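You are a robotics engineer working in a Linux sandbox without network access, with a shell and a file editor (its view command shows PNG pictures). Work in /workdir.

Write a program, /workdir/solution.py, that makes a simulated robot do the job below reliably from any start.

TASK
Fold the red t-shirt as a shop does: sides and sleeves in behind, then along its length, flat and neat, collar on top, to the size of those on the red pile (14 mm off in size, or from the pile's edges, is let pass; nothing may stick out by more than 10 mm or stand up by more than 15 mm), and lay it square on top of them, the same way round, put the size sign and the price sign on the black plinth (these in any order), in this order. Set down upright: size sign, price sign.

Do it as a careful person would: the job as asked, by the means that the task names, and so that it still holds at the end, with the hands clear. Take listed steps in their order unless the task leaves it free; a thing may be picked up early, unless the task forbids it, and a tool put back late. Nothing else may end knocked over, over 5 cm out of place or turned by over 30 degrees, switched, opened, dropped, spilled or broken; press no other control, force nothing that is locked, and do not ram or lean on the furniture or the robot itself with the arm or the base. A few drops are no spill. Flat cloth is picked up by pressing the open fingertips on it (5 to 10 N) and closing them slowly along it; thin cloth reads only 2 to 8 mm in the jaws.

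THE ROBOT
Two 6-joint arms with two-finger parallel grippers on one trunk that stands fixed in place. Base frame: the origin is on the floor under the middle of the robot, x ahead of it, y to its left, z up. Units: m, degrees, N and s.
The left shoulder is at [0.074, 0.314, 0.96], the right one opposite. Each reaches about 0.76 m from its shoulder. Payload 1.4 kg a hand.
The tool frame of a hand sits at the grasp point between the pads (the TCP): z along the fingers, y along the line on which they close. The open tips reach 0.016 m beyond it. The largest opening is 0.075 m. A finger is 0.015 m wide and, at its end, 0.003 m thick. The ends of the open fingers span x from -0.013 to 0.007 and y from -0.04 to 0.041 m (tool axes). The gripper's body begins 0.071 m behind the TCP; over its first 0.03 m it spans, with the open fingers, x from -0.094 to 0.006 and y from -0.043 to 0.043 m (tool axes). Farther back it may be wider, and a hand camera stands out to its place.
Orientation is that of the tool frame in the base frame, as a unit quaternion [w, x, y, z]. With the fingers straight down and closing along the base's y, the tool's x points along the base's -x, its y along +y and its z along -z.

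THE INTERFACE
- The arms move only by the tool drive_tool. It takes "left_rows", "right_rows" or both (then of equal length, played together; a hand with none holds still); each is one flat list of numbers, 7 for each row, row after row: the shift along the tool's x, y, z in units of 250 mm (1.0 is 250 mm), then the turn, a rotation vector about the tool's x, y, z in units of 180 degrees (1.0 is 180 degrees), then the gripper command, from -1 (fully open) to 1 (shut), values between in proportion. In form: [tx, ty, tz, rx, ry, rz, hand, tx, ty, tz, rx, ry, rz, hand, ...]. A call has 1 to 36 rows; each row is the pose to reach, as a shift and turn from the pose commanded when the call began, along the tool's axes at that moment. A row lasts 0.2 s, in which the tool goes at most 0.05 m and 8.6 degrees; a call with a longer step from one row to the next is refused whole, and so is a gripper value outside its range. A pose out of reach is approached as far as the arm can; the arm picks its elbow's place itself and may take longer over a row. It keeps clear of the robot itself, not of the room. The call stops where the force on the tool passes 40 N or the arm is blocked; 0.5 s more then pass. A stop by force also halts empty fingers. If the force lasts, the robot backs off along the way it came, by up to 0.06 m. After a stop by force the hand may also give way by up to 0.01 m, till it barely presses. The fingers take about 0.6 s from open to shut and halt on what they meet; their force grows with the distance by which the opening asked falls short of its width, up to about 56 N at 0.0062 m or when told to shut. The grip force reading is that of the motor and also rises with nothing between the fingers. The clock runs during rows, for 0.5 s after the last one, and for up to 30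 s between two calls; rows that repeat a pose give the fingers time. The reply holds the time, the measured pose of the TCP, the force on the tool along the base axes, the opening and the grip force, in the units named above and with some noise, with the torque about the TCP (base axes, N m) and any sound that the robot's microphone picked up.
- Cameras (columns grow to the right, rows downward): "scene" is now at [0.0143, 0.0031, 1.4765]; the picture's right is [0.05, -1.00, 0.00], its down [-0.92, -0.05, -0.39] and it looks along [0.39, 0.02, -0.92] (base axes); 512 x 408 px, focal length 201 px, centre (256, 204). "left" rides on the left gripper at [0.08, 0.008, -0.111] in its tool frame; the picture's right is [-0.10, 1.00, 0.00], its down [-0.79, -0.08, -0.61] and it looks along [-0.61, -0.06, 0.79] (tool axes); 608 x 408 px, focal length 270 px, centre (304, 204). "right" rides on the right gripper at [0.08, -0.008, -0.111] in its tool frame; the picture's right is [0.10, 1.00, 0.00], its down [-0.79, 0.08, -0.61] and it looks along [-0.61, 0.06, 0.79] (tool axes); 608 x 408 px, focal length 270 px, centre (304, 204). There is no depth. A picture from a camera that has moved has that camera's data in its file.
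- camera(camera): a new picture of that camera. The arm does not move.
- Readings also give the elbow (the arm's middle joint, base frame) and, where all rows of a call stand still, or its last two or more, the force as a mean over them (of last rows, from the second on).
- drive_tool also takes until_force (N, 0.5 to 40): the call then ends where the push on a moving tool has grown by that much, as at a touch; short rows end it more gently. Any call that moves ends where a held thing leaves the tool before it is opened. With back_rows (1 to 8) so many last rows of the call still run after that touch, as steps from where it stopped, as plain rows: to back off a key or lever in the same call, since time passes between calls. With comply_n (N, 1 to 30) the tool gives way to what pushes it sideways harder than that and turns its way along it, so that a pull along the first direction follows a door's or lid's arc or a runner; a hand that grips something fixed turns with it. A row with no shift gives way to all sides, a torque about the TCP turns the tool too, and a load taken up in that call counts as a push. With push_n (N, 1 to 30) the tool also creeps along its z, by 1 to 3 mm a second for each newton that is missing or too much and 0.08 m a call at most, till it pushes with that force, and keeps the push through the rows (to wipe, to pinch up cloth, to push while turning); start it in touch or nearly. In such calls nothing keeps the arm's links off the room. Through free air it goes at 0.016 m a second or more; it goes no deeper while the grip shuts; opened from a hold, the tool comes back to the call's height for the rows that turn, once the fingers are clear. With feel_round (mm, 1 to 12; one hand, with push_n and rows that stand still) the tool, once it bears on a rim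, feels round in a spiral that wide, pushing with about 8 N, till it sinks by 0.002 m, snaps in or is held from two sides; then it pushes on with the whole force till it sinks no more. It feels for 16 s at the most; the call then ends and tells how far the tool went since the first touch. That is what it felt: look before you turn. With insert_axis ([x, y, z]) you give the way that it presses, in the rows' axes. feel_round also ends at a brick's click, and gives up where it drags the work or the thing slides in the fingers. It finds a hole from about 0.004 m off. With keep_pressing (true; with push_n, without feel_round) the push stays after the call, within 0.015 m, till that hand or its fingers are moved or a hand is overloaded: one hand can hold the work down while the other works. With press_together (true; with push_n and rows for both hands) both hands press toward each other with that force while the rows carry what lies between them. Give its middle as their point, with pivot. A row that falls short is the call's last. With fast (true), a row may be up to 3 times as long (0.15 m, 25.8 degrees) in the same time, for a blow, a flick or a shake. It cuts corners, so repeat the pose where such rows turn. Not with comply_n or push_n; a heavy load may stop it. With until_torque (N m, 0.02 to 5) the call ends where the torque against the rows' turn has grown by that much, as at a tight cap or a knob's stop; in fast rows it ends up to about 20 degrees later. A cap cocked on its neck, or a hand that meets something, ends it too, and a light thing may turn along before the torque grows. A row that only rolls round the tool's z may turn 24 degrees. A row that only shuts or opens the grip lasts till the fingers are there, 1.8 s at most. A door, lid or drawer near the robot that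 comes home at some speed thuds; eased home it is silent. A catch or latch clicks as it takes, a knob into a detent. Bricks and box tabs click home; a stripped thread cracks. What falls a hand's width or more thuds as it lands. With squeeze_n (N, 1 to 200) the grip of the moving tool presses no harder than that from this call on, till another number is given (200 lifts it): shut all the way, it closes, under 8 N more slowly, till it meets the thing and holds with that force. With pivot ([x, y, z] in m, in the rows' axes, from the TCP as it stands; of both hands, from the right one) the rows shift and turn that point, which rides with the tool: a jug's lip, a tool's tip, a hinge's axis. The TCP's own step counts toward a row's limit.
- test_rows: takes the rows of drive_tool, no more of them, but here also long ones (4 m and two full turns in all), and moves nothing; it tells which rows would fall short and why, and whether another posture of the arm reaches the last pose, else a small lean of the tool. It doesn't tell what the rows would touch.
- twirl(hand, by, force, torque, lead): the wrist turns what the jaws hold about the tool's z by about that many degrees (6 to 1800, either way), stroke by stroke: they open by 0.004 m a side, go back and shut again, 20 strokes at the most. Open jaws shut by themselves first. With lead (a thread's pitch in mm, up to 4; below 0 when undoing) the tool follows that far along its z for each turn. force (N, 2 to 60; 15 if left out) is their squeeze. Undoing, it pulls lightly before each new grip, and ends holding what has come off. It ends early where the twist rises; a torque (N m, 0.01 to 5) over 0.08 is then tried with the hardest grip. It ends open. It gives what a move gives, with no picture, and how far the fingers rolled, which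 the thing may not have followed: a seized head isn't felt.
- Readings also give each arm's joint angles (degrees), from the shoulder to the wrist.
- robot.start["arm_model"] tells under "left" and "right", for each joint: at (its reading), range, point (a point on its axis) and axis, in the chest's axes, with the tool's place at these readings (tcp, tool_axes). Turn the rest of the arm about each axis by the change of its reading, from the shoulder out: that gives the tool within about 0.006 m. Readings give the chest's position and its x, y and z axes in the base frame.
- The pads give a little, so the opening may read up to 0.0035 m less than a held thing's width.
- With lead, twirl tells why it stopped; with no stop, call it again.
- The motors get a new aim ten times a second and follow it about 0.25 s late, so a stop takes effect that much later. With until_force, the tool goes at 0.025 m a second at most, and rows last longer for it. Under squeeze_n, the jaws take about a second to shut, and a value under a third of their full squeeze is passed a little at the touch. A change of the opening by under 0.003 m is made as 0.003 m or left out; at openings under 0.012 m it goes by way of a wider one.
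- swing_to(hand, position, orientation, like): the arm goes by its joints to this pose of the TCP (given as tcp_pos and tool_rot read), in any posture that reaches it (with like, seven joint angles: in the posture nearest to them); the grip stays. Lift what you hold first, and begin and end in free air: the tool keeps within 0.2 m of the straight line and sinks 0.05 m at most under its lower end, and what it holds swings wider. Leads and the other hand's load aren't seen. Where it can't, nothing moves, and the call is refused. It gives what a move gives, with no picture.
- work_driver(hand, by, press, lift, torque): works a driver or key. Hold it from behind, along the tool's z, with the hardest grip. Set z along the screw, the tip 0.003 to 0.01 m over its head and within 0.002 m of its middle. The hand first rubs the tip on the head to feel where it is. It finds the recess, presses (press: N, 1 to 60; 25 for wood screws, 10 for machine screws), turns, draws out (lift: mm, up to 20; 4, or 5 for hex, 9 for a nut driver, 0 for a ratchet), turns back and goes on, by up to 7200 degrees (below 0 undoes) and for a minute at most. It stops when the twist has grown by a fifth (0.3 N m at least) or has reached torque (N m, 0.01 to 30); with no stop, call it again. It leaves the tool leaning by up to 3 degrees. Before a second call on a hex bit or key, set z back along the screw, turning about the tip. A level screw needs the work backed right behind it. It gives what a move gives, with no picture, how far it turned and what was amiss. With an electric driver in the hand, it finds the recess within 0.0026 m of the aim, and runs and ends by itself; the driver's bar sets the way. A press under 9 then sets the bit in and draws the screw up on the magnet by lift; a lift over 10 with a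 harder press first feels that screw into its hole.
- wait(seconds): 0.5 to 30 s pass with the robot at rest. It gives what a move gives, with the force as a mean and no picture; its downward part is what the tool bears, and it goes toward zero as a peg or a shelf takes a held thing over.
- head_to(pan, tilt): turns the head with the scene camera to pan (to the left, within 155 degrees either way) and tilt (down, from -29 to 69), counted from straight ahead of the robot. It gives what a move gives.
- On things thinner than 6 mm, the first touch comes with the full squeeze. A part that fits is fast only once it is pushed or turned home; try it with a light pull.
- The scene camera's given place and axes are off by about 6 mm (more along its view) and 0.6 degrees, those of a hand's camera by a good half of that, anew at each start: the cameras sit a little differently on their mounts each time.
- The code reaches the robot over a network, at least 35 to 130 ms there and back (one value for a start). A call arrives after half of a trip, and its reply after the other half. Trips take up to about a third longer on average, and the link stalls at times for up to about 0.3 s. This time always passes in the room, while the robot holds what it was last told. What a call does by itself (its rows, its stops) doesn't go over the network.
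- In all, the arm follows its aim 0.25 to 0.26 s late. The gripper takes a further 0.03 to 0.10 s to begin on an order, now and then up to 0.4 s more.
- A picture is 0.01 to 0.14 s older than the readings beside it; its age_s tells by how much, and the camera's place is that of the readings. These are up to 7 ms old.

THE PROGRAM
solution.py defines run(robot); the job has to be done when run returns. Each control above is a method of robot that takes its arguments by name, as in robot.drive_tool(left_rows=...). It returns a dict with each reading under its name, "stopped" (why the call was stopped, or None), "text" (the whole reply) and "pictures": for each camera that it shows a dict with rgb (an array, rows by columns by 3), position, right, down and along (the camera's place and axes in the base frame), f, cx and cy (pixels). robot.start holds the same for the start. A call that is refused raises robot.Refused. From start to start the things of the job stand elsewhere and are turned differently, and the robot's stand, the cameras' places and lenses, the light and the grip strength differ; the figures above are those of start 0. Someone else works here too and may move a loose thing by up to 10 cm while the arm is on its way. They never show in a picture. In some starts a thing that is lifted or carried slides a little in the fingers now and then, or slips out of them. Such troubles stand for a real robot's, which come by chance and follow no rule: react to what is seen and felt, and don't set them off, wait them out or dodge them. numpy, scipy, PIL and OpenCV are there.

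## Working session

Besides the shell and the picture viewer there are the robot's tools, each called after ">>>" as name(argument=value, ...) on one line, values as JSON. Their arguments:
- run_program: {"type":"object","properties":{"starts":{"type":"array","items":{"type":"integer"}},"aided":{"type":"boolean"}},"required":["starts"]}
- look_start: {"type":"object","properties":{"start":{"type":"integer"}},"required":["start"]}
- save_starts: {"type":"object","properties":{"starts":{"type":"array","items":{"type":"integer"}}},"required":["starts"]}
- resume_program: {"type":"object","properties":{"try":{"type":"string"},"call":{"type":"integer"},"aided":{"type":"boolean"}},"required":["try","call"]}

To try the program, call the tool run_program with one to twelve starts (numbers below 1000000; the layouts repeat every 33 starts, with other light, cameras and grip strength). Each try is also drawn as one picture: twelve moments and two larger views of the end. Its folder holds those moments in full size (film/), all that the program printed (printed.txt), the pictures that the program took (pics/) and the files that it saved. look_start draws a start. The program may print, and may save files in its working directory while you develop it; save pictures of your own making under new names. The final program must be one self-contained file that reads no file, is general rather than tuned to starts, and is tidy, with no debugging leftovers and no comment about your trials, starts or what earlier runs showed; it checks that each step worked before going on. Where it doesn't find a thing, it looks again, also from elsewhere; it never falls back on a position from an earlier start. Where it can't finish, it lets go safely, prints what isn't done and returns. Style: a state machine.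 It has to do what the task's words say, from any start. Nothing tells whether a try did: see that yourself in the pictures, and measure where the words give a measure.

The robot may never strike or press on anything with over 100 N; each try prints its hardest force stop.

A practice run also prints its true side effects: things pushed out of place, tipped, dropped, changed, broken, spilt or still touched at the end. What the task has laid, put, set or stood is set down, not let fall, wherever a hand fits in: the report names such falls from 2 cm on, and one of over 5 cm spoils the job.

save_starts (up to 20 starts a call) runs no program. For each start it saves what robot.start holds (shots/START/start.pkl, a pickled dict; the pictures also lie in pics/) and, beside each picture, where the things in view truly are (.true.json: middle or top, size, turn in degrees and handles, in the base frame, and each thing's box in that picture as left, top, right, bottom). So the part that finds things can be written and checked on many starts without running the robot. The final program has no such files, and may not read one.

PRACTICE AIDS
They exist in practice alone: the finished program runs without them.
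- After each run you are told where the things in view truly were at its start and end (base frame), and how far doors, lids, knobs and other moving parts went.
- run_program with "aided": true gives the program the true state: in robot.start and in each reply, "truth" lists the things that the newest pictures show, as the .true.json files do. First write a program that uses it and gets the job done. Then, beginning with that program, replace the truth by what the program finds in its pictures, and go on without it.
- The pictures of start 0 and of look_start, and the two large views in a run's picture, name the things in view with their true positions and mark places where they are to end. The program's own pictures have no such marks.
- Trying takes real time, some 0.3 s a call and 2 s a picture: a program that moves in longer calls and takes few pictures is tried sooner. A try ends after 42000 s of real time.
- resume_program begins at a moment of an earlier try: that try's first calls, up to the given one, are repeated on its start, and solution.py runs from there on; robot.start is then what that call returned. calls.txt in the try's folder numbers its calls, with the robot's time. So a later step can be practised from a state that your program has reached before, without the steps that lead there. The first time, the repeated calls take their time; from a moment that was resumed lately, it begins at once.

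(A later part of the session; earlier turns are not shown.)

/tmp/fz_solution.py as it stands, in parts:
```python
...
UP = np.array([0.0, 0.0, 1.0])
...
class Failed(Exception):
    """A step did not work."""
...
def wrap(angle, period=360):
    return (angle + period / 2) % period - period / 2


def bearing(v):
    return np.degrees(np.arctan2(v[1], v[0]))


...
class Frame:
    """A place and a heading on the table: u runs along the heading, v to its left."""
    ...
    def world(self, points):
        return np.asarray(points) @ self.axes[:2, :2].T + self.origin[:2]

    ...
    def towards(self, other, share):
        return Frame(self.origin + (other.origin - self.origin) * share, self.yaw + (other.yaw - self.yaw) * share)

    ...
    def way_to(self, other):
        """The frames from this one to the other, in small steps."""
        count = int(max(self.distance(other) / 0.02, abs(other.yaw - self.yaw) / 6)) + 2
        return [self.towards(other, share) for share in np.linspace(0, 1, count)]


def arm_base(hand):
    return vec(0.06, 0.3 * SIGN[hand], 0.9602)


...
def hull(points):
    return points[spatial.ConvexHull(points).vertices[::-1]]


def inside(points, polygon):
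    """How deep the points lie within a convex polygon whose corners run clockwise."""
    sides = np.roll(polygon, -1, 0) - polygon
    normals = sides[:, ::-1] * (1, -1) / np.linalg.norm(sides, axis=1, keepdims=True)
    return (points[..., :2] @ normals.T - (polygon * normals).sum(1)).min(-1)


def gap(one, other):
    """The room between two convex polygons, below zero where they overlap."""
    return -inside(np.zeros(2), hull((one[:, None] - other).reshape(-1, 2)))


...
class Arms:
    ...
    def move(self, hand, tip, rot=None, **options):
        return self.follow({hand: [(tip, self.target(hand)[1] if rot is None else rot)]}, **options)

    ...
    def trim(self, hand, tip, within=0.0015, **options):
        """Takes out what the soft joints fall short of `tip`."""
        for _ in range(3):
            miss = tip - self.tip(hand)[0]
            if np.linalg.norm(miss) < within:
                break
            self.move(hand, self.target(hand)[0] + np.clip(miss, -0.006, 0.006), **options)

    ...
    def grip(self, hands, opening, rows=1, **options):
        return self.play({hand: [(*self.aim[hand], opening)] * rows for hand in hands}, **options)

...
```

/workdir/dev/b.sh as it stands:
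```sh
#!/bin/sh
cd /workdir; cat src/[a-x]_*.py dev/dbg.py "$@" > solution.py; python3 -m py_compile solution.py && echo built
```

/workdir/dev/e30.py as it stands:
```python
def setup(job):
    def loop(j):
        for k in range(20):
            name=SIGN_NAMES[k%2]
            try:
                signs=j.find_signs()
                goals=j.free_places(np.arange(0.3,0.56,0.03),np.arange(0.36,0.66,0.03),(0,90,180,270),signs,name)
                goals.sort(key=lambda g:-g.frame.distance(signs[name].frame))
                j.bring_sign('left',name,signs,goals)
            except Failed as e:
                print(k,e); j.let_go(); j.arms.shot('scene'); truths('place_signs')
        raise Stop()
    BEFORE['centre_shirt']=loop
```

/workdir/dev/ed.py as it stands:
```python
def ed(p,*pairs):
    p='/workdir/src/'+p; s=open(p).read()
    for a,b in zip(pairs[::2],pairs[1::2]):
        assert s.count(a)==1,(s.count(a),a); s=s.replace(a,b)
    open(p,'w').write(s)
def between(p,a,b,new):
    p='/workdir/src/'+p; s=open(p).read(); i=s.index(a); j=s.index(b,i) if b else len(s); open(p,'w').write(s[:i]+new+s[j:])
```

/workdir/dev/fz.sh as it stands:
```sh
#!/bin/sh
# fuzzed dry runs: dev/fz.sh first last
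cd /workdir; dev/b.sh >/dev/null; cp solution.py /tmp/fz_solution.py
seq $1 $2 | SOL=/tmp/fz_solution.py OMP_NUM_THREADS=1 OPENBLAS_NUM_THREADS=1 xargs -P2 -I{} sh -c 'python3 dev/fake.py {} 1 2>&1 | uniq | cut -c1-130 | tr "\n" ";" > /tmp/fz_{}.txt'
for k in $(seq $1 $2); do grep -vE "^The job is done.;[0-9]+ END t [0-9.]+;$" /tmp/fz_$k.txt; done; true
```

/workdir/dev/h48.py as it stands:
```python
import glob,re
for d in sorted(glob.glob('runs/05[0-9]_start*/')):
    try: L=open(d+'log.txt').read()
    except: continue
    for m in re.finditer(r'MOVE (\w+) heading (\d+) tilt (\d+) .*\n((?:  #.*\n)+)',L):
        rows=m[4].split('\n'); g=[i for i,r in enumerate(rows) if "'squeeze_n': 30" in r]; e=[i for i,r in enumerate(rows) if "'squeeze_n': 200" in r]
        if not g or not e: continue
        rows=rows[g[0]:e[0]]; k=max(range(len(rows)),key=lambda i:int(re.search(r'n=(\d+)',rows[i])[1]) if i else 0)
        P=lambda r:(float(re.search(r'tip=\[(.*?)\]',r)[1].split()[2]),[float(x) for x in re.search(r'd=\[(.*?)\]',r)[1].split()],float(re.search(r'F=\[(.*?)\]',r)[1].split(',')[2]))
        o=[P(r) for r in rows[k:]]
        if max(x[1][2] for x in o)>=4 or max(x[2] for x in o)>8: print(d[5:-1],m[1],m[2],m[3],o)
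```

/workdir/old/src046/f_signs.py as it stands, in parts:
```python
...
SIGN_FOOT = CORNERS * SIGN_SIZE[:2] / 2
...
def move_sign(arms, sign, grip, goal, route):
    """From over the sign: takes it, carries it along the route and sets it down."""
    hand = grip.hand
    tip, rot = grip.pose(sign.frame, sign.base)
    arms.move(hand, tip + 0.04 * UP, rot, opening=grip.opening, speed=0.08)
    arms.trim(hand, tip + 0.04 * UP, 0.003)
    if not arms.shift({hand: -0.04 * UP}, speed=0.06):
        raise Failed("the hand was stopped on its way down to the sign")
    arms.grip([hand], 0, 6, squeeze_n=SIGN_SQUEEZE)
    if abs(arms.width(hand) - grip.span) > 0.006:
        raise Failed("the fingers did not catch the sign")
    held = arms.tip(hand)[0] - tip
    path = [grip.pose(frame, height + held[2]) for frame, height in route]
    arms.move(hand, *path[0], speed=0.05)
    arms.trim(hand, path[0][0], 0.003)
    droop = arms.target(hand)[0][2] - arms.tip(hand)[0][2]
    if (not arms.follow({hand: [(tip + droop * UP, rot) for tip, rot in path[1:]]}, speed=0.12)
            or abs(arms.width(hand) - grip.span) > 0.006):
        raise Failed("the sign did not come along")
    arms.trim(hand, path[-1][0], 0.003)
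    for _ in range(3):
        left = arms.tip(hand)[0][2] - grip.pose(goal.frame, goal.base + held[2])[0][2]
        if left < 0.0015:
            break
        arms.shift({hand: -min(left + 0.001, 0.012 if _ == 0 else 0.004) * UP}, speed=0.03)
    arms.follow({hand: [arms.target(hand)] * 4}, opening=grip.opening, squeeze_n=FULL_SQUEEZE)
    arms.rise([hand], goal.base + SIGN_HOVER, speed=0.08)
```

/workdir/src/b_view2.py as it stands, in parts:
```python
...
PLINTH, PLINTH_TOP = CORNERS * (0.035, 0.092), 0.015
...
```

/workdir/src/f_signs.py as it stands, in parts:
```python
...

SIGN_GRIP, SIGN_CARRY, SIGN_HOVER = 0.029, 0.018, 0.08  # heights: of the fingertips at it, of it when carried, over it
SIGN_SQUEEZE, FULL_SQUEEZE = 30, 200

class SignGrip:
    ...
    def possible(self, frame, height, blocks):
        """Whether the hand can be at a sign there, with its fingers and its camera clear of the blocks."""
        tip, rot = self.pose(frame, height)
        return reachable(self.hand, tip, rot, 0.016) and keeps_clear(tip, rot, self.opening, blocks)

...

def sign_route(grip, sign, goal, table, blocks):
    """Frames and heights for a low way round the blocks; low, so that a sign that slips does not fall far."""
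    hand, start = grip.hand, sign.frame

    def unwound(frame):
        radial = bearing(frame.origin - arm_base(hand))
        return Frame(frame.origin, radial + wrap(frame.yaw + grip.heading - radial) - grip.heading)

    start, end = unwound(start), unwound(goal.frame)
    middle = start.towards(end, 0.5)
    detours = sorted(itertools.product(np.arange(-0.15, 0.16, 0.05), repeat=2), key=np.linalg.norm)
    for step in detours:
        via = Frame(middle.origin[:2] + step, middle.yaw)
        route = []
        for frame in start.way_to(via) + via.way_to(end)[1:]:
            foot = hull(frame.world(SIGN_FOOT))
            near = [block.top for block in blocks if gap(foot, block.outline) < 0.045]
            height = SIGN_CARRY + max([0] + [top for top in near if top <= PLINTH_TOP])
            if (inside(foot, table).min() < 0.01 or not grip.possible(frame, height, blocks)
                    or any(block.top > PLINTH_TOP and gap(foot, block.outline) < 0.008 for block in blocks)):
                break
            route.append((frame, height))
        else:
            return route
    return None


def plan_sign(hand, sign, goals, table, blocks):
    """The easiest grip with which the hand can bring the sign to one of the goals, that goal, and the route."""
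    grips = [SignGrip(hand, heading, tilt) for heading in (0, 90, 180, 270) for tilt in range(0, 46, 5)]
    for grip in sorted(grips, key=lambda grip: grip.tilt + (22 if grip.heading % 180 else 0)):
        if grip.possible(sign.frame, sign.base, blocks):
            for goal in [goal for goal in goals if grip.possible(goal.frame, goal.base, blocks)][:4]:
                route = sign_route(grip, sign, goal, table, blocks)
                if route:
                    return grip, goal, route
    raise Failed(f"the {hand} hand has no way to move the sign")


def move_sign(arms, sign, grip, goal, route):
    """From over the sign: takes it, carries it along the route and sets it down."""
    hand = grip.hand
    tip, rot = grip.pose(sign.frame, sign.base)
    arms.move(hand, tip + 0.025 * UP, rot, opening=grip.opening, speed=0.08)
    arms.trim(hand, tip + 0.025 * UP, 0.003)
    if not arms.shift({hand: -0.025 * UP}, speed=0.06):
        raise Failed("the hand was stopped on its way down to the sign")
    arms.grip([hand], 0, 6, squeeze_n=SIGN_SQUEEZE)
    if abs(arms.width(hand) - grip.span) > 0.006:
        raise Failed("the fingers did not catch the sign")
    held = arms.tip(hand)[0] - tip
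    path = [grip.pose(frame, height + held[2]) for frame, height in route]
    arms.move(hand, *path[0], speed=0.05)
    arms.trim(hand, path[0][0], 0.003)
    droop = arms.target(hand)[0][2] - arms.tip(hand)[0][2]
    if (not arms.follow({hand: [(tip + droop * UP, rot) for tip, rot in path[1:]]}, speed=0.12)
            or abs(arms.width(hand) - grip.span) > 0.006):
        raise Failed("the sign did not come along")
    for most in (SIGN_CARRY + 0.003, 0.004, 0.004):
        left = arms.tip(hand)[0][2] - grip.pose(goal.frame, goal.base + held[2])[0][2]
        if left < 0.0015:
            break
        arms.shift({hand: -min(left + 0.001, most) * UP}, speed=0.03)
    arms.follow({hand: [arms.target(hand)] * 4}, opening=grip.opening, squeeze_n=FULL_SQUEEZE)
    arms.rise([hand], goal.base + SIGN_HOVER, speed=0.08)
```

```bash
cd /workdir; for s in 2206 2125; do grep -B7 -A14 "PRINT .* did not come along" runs/058_start$s/log.txt | grep -E " l n=|MOVE|TRUE.*sign|PRINT" | sed 's/wall=[0-9]*//; s/z=\[[^]]*\]//' | cut -c1-260; done
```

```text
  MOVE left heading 0 tilt 0 (0.3613 0.4789 -0.3) -> (0.5400 0.3600 90.0) 17
  #156 t=253.2 l n=2 tip=[361.7 479.9  55. ] d=[0. 1. 1.]  F=[-2.4, -1.0, 1.0] w=55.8 gf=0.1    
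  #157 t=254.4 l n=3 tip=[361.9 478.4  30.7] d=[ 1. -0.  2.]  F=[-0.7, -0.2, 1.8] w=55.8 gf=0.0    
  #158 t=257.4 l n=6 tip=[362.1 478.6  29.1] d=[ 1. -0.  0.]  F=[0.2, -0.5, 0.7] w=25.2 gf=28.4  {'squeeze_n': 30}  
  #159 t=258.4 l n=2 tip=[361.4 478.4  46.6] d=[ 0. -1. -0.]  F=[0.2, 0.7, -3.4] w=25.2 gf=28.9    
  #160 t=260.8 l n=16 tip=[409.  446.1  47.5] d=[-128.   84.    2.]  F=[1.3, -0.3, 0.9] w=0.0 gf=24.1   ['stopped in row 5 (left hand): the held thing left the tool; the commanded pose is now the measured one'] NOTOK
PRINT 5 the sign did not come along
  #163 t=264.2 l n=3 tip=[408.9 446.   47.5] d=[-0. -0.  0.]  F=[0.1, 0.3, -0.5] w=29.9 gf=0.1  {'squeeze_n': 200}  
  #164 t=265.4 l n=3 tip=[408.1 445.1 119.8] d=[-1. -1. -0.]  F=[-1.3, 0.3, -2.4] w=29.9 gf=0.1    
  #165 t=267.8 l n=9 tip=[191.3 580.5 231.3] d=[-1.  1. -0.]  F=[0.4, 0.0, -0.1] w=29.9 gf=0.0    
  TRUE place_signs shirt [0.491, -0.068, 0.742] top 0.749 own [[0.327, -0.225, 0.742], [0.293, 0.042, 0.745]] neck [0.65, -0.047, 0.742]
  TRUE place_signs size sign [0.533, 0.475, 0.761] 90.0 0
  TRUE place_signs price sign [0.392, 0.461, 0.761] -167.0 0
  TRUE place_signs B [0.591, -0.447, 0.75] -95.0 0
  TRUE place_signs T [0.594, -0.447, 0.77] -93.0 0
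  MOVE left heading 180 tilt 0 (0.5410 0.4778 90.0) -> (0.3600 0.3600 90.0) 13
  #172 t=276.8 l n=2 tip=[541.  477.8  55.3] d=[-0. -0.  1.]  F=[-0.4, 0.3, 1.1] w=56.2 gf=0.0    
  #173 t=278.0 l n=3 tip=[540.8 477.7  30.7] d=[-0. -0.  2.]  F=[-8.8, -1.7, 2.6] w=56.2 gf=0.0    
  #174 t=281.2 l n=6 tip=[541.1 477.8  30.6] d=[0. 0. 2.]  F=[5.4, 1.0, 2.2] w=25.2 gf=28.2  {'squeeze_n': 30}  
  #175 t=282.2 l n=2 tip=[540.6 478.1  46.3] d=[-0.  0. -2.]  F=[-1.4, -0.2, -2.0] w=25.2 gf=28.3    
  #176 t=284.5 l n=12 tip=[448.6 418.9  50.5] d=[89. 56. -0.]  F=[1.1, 0.8, -0.1] w=0.0 gf=15.9   ['stopped in row 7 (left hand): the held thing left the tool; the commanded pose is now the measured one'] NOTOK
PRINT 6 the sign did not come along
  #179 t=288.1 l n=3 tip=[448.4 419.   50.7] d=[-0.  0.  0.]  F=[-0.6, 0.1, -0.5] w=29.9 gf=0.1  {'squeeze_n': 200}  
  #180 t=289.3 l n=3 tip=[448.  419.  119.2] d=[-1.  0. -1.]  F=[1.8, -0.4, -1.9] w=29.9 gf=0.1    
  #181 t=295.4 l n=27 tip=[191.8 579.4 231.3] d=[-0.  0. -0.]  F=[2.1, 2.1, 0.6] w=29.9 gf=0.1    
  TRUE place_signs shirt [0.491, -0.068, 0.742] top 0.749 own [[0.327, -0.225, 0.742], [0.293, 0.042, 0.745]] neck [0.65, -0.047, 0.742]
  TRUE place_signs size sign [0.501, 0.435, 0.753] 88.0 90
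  TRUE place_signs price sign [0.392, 0.461, 0.761] -167.0 0
  TRUE place_signs B [0.591, -0.447, 0.75] -95.0 0
  TRUE place_signs T [0.594, -0.447, 0.77] -93.0 0
  MOVE left heading 0 tilt 0 (0.3877 0.3607 0.3) -> (0.5400 0.5100 270.0) 17
  #294 t=515.2 l n=2 tip=[388.4 358.8  57.5] d=[ 1. -2.  3.]  F=[0.3, 0.4, 1.8] w=56.2 gf=0.1    
  #295 t=515.9 l n=1 tip=[387.6 360.5  53.8] d=[ 1. -2.  3.]  F=[-0.5, -1.3, 1.2] w=56.2 gf=0.0    
  #296 t=517.1 l n=3 tip=[386.7 361.8  28.3] d=[-0. -1.  3.]  F=[0.9, -0.8, 1.6] w=56.2 gf=0.0    
  #297 t=520.1 l n=6 tip=[386.4 361.5  28. ] d=[-1. -1.  2.]  F=[-1.7, -0.1, 2.6] w=25.3 gf=28.6  {'squeeze_n': 30}  
  #298 t=521.5 l n=3 tip=[386.6 360.3  46.9] d=[-1. -0.  1.]  F=[-1.4, 0.9, -2.5] w=13.4 gf=0.0   ['stopped in row 3 (left hand): the held thing left the tool; the commanded pose is now the measured one'] NOTOK
  #299 t=525.3 l n=16 tip=[539.5 509.1  46.5] d=[-0. -1.  1.]  F=[-6.3, -3.0, -0.2] w=0.0 gf=18.7    
PRINT 16 the sign did not come along
  #302 t=528.7 l n=3 tip=[539.3 509.1  45.5] d=[-1. -1. -0.]  F=[2.2, 0.1, 0.1] w=30.1 gf=0.1  {'squeeze_n': 200}  
  #303 t=529.9 l n=3 tip=[540.3 510.3 121.3] d=[0. 0. 1.]  F=[-1.1, -0.8, -2.8] w=30.1 gf=0.0    
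  #304 t=536.0 l n=27 tip=[188.8 571.  232.9] d=[-0. -0. -0.]  F=[-1.5, -2.7, -4.1] w=30.1 gf=0.0    
  TRUE place_signs shirt [0.573, -0.032, 0.742] top 0.749 own [[0.416, -0.194, 0.742], [0.372, 0.072, 0.745]] neck [0.732, -0.006, 0.742]
  TRUE place_signs size sign [0.394, 0.363, 0.761] -1.0 0
  TRUE place_signs price sign [0.542, 0.366, 0.761] 91.0 0
  TRUE place_signs T [0.643, -0.389, 0.77] -86.0 0
  TRUE place_signs B [0.641, -0.384, 0.75] -89.0 0
```

```bash
cd /workdir; python3 - <<'E'
exec(open('/workdir/dev/ed.py').read())
ed('f_signs.py','''SIGN_GRIP, SIGN_CARRY, SIGN_HOVER = 0.029, 0.018, 0.08  # heights: of the fingertips at it, of it when carried, over it
''','''SIGN_GRIP, SIGN_HOVER = 0.013, 0.08  # heights of the fingertips at a sign and over it
OVER_TABLE, OVER_PLINTH = 0.012, PLINTH_TOP + 0.02  # heights of a carried sign
''',
'arms.move(hand, tip + 0.025 * UP','arms.move(hand, tip + 0.04 * UP','arms.trim(hand, tip + 0.025 * UP','arms.trim(hand, tip + 0.04 * UP','{hand: -0.025 * UP}','{hand: -0.04 * UP}',
'''    arms.move(hand, *path[0], speed=0.05)
''','''    if not arms.move(hand, *path[0], speed=0.05):
        raise Failed("the sign did not come up")
''','for most in (SIGN_CARRY + 0.003,','for most in (route[-1][1] - goal.base + 0.003,')
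between('f_signs.py','def sign_route','def plan_sign','''def sign_route(grip, sign, goal, table, blocks):
    """Frames and heights for a way round the blocks.

    The way is low, and the jaws close along it if they can, so that a sign that sinks in them neither falls nor tips.
    """
    def posed(place, yaw, period=360):
        radial = bearing(place - arm_base(grip.hand))
        return Frame(place, radial + wrap(yaw + grip.heading - radial, period) - grip.heading)

    def leg(one, other):
        yaw = posed((one.origin + other.origin) / 2, bearing(other.origin - one.origin) + 90 - grip.heading, 180).yaw
        return Frame(one.origin, yaw), Frame(other.origin, yaw)

    def through(*stations):
        route = []
        for frame in [start] + [f for one, other in zip(stations, stations[1:]) for f in one.way_to(other)[1:]]:
            foot = hull(frame.world(SIGN_FOOT))
            gaps = [(gap(foot, block.outline), block.top > PLINTH_TOP) for block in blocks]
            height = OVER_PLINTH if any(room < 0.045 and not tall for room, tall in gaps) else OVER_TABLE
            if (inside(foot, table).min() < 0.01 or any(room < 0.008 and tall for room, tall in gaps)
                    or not grip.possible(frame, height, blocks)):
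                return None
            route.append((frame, height))
        return route

    start, end = (posed(block.frame.origin, block.frame.yaw) for block in (sign, goal))
    middle = start.towards(end, 0.5)
    for step in sorted(itertools.product(np.arange(-0.15, 0.16, 0.05), repeat=2), key=np.linalg.norm):
        via = Frame(middle.origin[:2] + step, middle.yaw)
        first, second = leg(start, via), leg(via, end)
        route = (through(start, *first, *second, end) or through(start, first[1], *second, end)
                 or through(start, via, end))
        if route:
            return route
    return None


''')
E
time dev/fz.sh 33 98; grep -h MOVE /tmp/fake_start{33,34,35,36,40}/log.txt | cut -c1-110
```

```text
  MOVE left heading 0 tilt 0 (0.4156 0.2552 -19.2) -> (0.4200 0.3900 0.0) 14
  MOVE left heading 0 tilt 0 (0.4200 0.3900 0.0) -> (0.4300 0.0000 0.0) 24
  MOVE right heading 0 tilt 0 (0.4300 0.0000 0.0) -> (0.4314 -0.3853 -91.6) 39
  MOVE left heading 180 tilt 10 (0.5455 0.4299 -112.7) -> (0.4300 0.0000 180.0) 43
  MOVED (0.5069 -0.0399 166.0)
  MOVE right heading 180 tilt 15 (0.5069 -0.0399 166.0) -> (0.4339 -0.2993 88.4) 30
  MOVE left heading 0 tilt 0 (0.4096 0.3095 -105.1) -> (0.4200 0.3900 0.0) 27
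  MOVE left heading 0 tilt 0 (0.4798 0.2097 -117.6) -> (0.5400 0.3900 90.0) 37
  MOVE left heading 0 tilt 0 (0.4200 0.3900 0.0) -> (0.3250 0.0000 0.0) 30
  MOVE right heading 0 tilt 0 (0.3250 0.0000 0.0) -> (0.3257 -0.4905 -89.1) 44
  MOVE left heading 0 tilt 0 (0.5400 0.3900 90.0) -> (0.3250 0.0000 0.0) 39
  MOVED (0.4077 0.0237 2.0)
  MOVE right heading 0 tilt 0 (0.4077 0.0237 2.0) -> (0.3243 -0.4045 -89.1) 41
  MOVE left heading 180 tilt 0 (0.2615 0.3146 151.8) -> (0.2646 0.0000 180.0) 24
  MOVE right heading 180 tilt 0 (0.2646 0.0000 180.0) -> (0.2639 -0.3783 -90.9) 38
  MOVE left heading 180 tilt 0 (0.2445 0.4650 -86.0) -> (0.2646 0.0000 180.0) 43
  MOVED (0.3193 0.0546 199.9)
  MOVE right heading 180 tilt 0 (0.3193 0.0546 199.9) -> (0.2653 -0.2923 -90.9) 42
  MOVED (0.2754 0.3387 74.4)
  MOVE left heading 0 tilt 0 (0.2754 0.3387 74.4) -> (0.3000 0.3600 0.0) 34
  MOVE left heading 0 tilt 0 (0.4162 0.3440 14.8) -> (0.3121 0.0000 0.0) 29
  MOVE right heading 0 tilt 0 (0.3121 0.0000 0.0) -> (0.3129 -0.4341 -88.9) 40
  MOVE left heading 0 tilt 0 (0.3000 0.3600 0.0) -> (0.3121 0.0000 0.0) 24
  MOVE right heading 0 tilt 0 (0.3121 0.0000 0.0) -> (0.3113 -0.3481 -88.9) 36
  MOVE left heading 0 tilt 0 (0.3649 0.2574 29.1) -> (0.3600 0.3600 0.0) 14
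  MOVED (0.4160 0.1671 25.7)
  MOVE left heading 0 tilt 0 (0.4160 0.1671 25.7) -> (0.4800 0.3900 0.0) 24
  MOVE left heading 0 tilt 0 (0.3600 0.3600 0.0) -> (0.3617 0.0000 0.0) 24
  MOVE right heading 0 tilt 0 (0.3617 0.0000 0.0) -> (0.3620 -0.4897 -89.7) 44
  MOVE left heading 0 tilt 0 (0.4800 0.3900 0.0) -> (0.3617 0.0000 0.0) 30
  MOVE right heading 0 tilt 0 (0.3617 0.0000 0.0) -> (0.3615 -0.4037 -89.7) 40
real	3m55.365s
user	7m38.931s
sys	0m3.878s
```

```bash
cd /workdir; dev/b.sh dev/e30.py
```

```text
built
```

>>> run_program(starts=[2206,2125,2086,2098], aided=true)

```text
start 2206: the program ran to its end; ended at 666 s after 356 calls; force stops 1, the hardest at 40 N; side effects: none; picture: runs/059_start2206/film.png
truly, at the start (base frame, m): red t-shirt middle [0.491, -0.068, 0.742], its own corners (two of the hem, then the upper outer ends) [[0.327, -0.225, 0.742], [0.293, 0.042, 0.745], [0.551, 0.151, 0.743], [0.604, -0.264, 0.743]], the middle of its top edge [0.65, -0.047, 0.742], 100% lying open; size sign middle [0.331, 0.229, 0.761], turned -93.0 degrees; black plinth top [0.365, -0.44, 0.755], turned -90.0 degrees; price sign middle [0.479, 0.279, 0.761], turned 0.0 degrees
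truly, at the end (base frame, m): red t-shirt middle [0.491, -0.068, 0.742], its own corners (two of the hem, then the upper outer ends) [[0.327, -0.225, 0.742], [0.293, 0.042, 0.745], [0.551, 0.151, 0.743], [0.604, -0.264, 0.743]], the middle of its top edge [0.65, -0.047, 0.742], 100% lying open; size sign middle [0.353, 0.358, 0.761], turned -90.0 degrees; black plinth top [0.365, -0.44, 0.755], turned -90.0 degrees; price sign middle [0.352, 0.48, 0.761], turned 0.0 degrees

start 2125: the program ran to its end; ended at 660 s after 352 calls; force stops 0; side effects: none; picture: runs/059_start2125/film.png
truly, at the start (base frame, m): red t-shirt middle [0.573, -0.032, 0.742], its own corners (two of the hem, then the upper outer ends) [[0.416, -0.194, 0.742], [0.372, 0.072, 0.745], [0.626, 0.189, 0.743], [0.694, -0.224, 0.743]], the middle of its top edge [0.732, -0.006, 0.742], 100% lying open; size sign middle [0.374, 0.251, 0.761], turned -173.0 degrees; black plinth top [0.415, -0.39, 0.755], turned -90.0 degrees; price sign middle [0.435, 0.171, 0.761], turned -61.0 degrees; folded red t-shirt middle [0.643, -0.389, 0.77], turned -86.0 degrees; folded red t-shirt middle [0.641, -0.384, 0.75], turned -89.0 degrees
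truly, at the end (base frame, m): red t-shirt middle [0.573, -0.032, 0.742], its own corners (two of the hem, then the upper outer ends) [[0.416, -0.194, 0.742], [0.372, 0.072, 0.745], [0.626, 0.189, 0.743], [0.694, -0.224, 0.743]], the middle of its top edge [0.732, -0.006, 0.742], 100% lying open; size sign middle [0.392, 0.362, 0.761], turned -89.0 degrees; black plinth top [0.415, -0.39, 0.755], turned -90.0 degrees; price sign middle [0.54, 0.367, 0.761], turned -88.0 degrees

start 2086: the program ran to its end; ended at 656 s after 348 calls; force stops 0; side effects: none; picture: runs/059_start2086/film.png
truly, at the start (base frame, m): red t-shirt middle [0.538, -0.023, 0.742], its own corners (two of the hem, then the upper outer ends) [[0.35, -0.15, 0.742], [0.364, 0.119, 0.744], [0.635, 0.181, 0.743], [0.616, -0.236, 0.743]], the middle of its top edge [0.698, -0.031, 0.742], 100% lying open; size sign middle [0.366, 0.262, 0.761], turned 30.0 degrees; black plinth top [0.365, -0.44, 0.755], turned -90.0 degrees; price sign middle [0.405, 0.138, 0.761], turned 33.0 degrees; folded red t-shirt middle [0.583, -0.371, 0.77], turned -101.0 degrees; folded red t-shirt middle [0.58, -0.375, 0.75], turned -103.0 degrees
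truly, at the end (base frame, m): red t-shirt middle [0.538, -0.023, 0.742], its own corners (two of the hem, then the upper outer ends) [[0.35, -0.15, 0.742], [0.363, 0.117, 0.747], [0.635, 0.181, 0.743], [0.616, -0.236, 0.743]], the middle of its top edge [0.698, -0.031, 0.742], 100% lying open; size sign middle [0.547, 0.356, 0.761], turned 90.0 degrees; black plinth top [0.365, -0.44, 0.755], turned -90.0 degrees; price sign middle [0.548, 0.474, 0.761], turned 89.0 degrees

start 2098: the program ran to its end; ended at 650 s after 346 calls; force stops 0; side effects: none; picture: runs/059_start2098/film.png
truly, at the start (base frame, m): red t-shirt middle [0.588, -0.093, 0.742], its own corners (two of the hem, then the upper outer ends) [[0.416, -0.241, 0.742], [0.396, 0.028, 0.745], [0.659, 0.122, 0.743], [0.691, -0.295, 0.743]], the middle of its top edge [0.748, -0.081, 0.742], 100% lying open; size sign middle [0.396, 0.2, 0.761], turned -114.0 degrees; black plinth top [0.415, -0.44, 0.755], turned -90.0 degrees; price sign middle [0.482, 0.339, 0.761], turned 150.0 degrees; folded red t-shirt middle [0.568, -0.46, 0.77], turned -56.0 degrees; folded red t-shirt middle [0.561, -0.46, 0.75], turned -59.0 degrees
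truly, at the end (base frame, m): red t-shirt middle [0.588, -0.093, 0.742], its own corners (two of the hem, then the upper outer ends) [[0.416, -0.241, 0.742], [0.396, 0.028, 0.745], [0.659, 0.122, 0.743], [0.691, -0.295, 0.743]], the middle of its top edge [0.748, -0.081, 0.742], 100% lying open; size sign middle [0.369, 0.476, 0.761], turned 1.0 degrees; black plinth top [0.415, -0.44, 0.755], turned -90.0 degrees; price sign middle [0.549, 0.479, 0.761], turned 90.0 degrees; folded red t-shirt middle [0.568, -0.46, 0.77], turned -56.0 degrees
1 the price sign is not in view, or not upright
```

```bash
cd /workdir; sed -i "s#runs/05\[0-9\]_start#runs/'+sys.argv[1]+'_start#; s/^import glob,re/import glob,re,sys/; s/>=4 or max(x\[2\] for x in o)>8/>=9 or max(x[2] for x in o)>18/" dev/h48.py; python3 dev/h48.py 059; grep -B3 -A2 NOTOK runs/059_start2206/log.txt | cut -c1-220; grep -B8 "PRINT 1 the" runs/059_start2098/log.txt | cut -c1-150;  grep "sign price" runs/059_start2098/log.txt | head -5
```

```text
059_start2086 left 0 0 [(26.3, [-0.0, 0.0, 0.0], 1.0), (20.4, [-1.0, 1.0, 9.0], 12.7), (19.3, [-1.0, 1.0, 12.0], 15.8), (18.5, [-1.0, 1.0, 15.0], 20.3)]
059_start2086 left 180 0 [(25.8, [-1.0, 0.0, -0.0], -0.2), (18.5, [-1.0, 2.0, 7.0], 24.9), (14.2, [-2.0, 3.0, 6.0], 24.6), (11.8, [-2.0, 3.0, 6.0], 26.0)]
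059_start2086 left 0 0 [(27.6, [-2.0, -1.0, 1.0], 0.0), (23.7, [-4.0, -1.0, 12.0], 27.2), (20.8, [-6.0, -1.0, 12.0], 27.3), (17.1, [-6.0, -1.0, 13.0], 28.1)]
059_start2086 left 180 0 [(27.6, [4.0, 1.0, 1.0], -0.3), (18.2, [1.0, 2.0, 7.0], 24.7), (14.2, [1.0, 3.0, 7.0], 24.7)]
059_start2098 left 0 0 [(28.1, [-0.0, 1.0, 1.0], 0.5), (19.2, [-0.0, 1.0, 7.0], 10.3), (18.4, [-0.0, 1.0, 10.0], 13.6), (17.4, [-1.0, 2.0, 13.0], 18.9)]
059_start2098 left 0 0 [(26.7, [-2.0, -2.0, 1.0], -2.2), (23.1, [-3.0, -1.0, 11.0], 21.1), (22.0, [-4.0, -1.0, 14.0], 27.9), (19.0, [-5.0, -2.0, 15.0], 30.1)]
059_start2098 left 0 0 [(27.2, [2.0, 1.0, 2.0], -0.4), (15.9, [0.0, 0.0, 5.0], 6.8), (15.3, [0.0, 0.0, 7.0], 8.5), (13.9, [0.0, 0.0, 9.0], 9.4)]
059_start2125 left 0 0 [(26.7, [-0.0, 0.0, 0.0], 1.3), (23.0, [-1.0, 0.0, 11.0], 16.7), (22.0, [-1.0, 0.0, 14.0], 21.0), (20.8, [-2.0, -0.0, 17.0], 26.4)]
059_start2206 left 0 0 [(27.6, [0.0, -1.0, -0.0], 2.8), (23.1, [-0.0, 0.0, 10.0], 20.2), (21.0, [-3.0, -0.0, 12.0], 27.4), (18.3, [-4.0, -1.0, 14.0], 28.6)]
059_start2206 left 0 0 [(26.7, [1.0, -0.0, 0.0], 1.2), (22.9, [0.0, 0.0, 11.0], 15.8), (21.8, [0.0, 0.0, 14.0], 18.2), (20.3, [-0.0, 0.0, 17.0], 22.9)]
059_start2206 left 180 0 [(25.9, [-1.0, -0.0, -1.0], -0.6), (19.6, [-2.0, 0.0, 8.0], 30.5), (15.9, [0.0, 2.0, 8.0], 22.4), (10.9, [0.0, 2.0, 7.0], 21.3)]
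059_start2206 left 0 0 [(26.5, [1.0, -0.0, -0.0], -2.1), (22.5, [-0.0, 0.0, 11.0], 24.3), (20.6, [-3.0, -0.0, 13.0], 27.9), (17.6, [-4.0, -1.0, 14.0], 29.5)]
059_start2206 left 180 0 [(25.6, [1.0, -0.0, -1.0], 0.8), (19.4, [-3.0, 1.0, 7.0], 29.3), (16.9, [-0.0, 3.0, 9.0], 2.2), (15.9, [-0.0, 0.0, 3.0], 16.3)]
  #336 t=622.4 l n=1 tip=[541.8 479.7  24.4] d=[-0. -0. -3.] z=[-0. -0. -1.] F=[-2.3, -0.4, -1.4] w=25.6 gf=26.0 wall=668   
  #337 t=626.8 l n=19 tip=[360.5 359.5  25.6] d=[ 1. -0. -1.] z=[-0.01 -0.   -1.  ] F=[0.4, -0.5, 0.8] w=25.2 gf=28.8 wall=673   
  #338 t=628.2 l n=3 tip=[356.4 361.   19.4] d=[-3.  1.  7.] z=[-0.02  0.02 -1.  ] F=[-2.0, -4.2, 29.3] w=25.2 gf=29.8 wall=675   
  #339 t=629.3 l n=1 tip=[359.5 363.1  16.9] d=[-0.  3.  9.] z=[-0.01  0.03 -1.  ] F=[-2.4, -0.7, 2.2] w=25.2 gf=30.1 wall=677  ['stops so far: 1, the hardest at 40 N', 'stopped in row 1 (left hand): the force on the too
  #340 t=630.1 l n=1 tip=[359.2 363.2  15.9] d=[-0.  0.  3.] z=[-0.01  0.02 -1.  ] F=[-2.7, -2.5, 16.3] w=25.2 gf=29.8 wall=678  ['stops so far: 1, the hardest at 40 N'] 
  #341 t=632.1 l n=4 tip=[359.3 362.5  12.2] d=[-0. -1. -1.] z=[-0.01  0.02 -1.  ] F=[-2.5, 0.0, 0.8] w=55.4 gf=0.0 wall=680 {'squeeze_n': 200} ['stops so far: 1, the hardest at 40 N'] 
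  #87 t=138.3 l n=6 tip=[539.6 450.5  77.8] d=[-0.  0. -1.] z=[-0.01  0.   -1.  ] F=[-4.1, -1.7, -2.4] w=55.9 gf=0.1 wall=147   
  #88 t=144.4 l n=27 tip=[183.3 561.2 233.7] d=[ 1. -0.  0.] z=[-0.02  0.   -1.  ] F=[3.2, 4.9, 1.6] w=55.9 gf=0.1 wall=152   
  pic v17_centre_shirt_s
  sign size sign (0.5301 0.4526 -89.0) 0.0 (array([-17.,   3.]), 1)
  pic v18_centre_shirt_s
  sign price sign (0.4457 0.3911 6.3) 0.0 (array([-15.,   1.]), 5)
  #91 t=148.3 l n=11 tip=[444.7 388.   79.6] d=[-1. -3. -0.] z=[-0.  0. -1.] F=[-7.7, -2.4, -0.5] w=55.9 gf=0.1 wall=156   
  pic v19_centre_shirt_l
PRINT 1 the price sign is not in view, or not upright
  sign price sign (0.4659 0.3399 -33.0) 0.0 (array([-16.,   1.]), -3)
  sign price sign (0.4715 0.3397 -30.8) 0.0 (array([-11.,   1.]), -1)
  sign price sign (0.4451 0.3908 6.3) 0.0 (array([-16.,   1.]), 5)
  sign price sign (0.4450 0.3908 6.2) 0.0 (array([-16.,   1.]), 5)
  sign price sign (0.4451 0.3910 6.2) 0.0 (array([-16.,   1.]), 5)
```

```bash
cd /workdir; ls; wc -l src/*.py; cat dev/b.sh; cat dev/fz.sh
```

```text
__pycache__
dev
old
pics
runs
shots
solution.py
src
start0
  223 src/a_geom.py
  183 src/b_view.py
  101 src/b_view2.py
  132 src/c_cal.py
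  172 src/d_arms.py
  271 src/e_cloth.py
  100 src/e_pile.py
  106 src/f_signs.py
  322 src/g_job.py
 1610 total
#!/bin/sh
cd /workdir; cat src/[a-x]_*.py dev/dbg.py "$@" > solution.py; python3 -m py_compile solution.py && echo built
#!/bin/sh
# fuzzed dry runs: dev/fz.sh first last
cd /workdir; dev/b.sh >/dev/null; cp solution.py /tmp/fz_solution.py
seq $1 $2 | SOL=/tmp/fz_solution.py OMP_NUM_THREADS=1 OPENBLAS_NUM_THREADS=1 xargs -P2 -I{} sh -c 'python3 dev/fake.py {} 1 2>&1 | uniq | cut -c1-130 | tr "\n" ";" > /tmp/fz_{}.txt'
for k in $(seq $1 $2); do grep -vE "^The job is done.;[0-9]+ END t [0-9.]+;$" /tmp/fz_$k.txt; done; true
```

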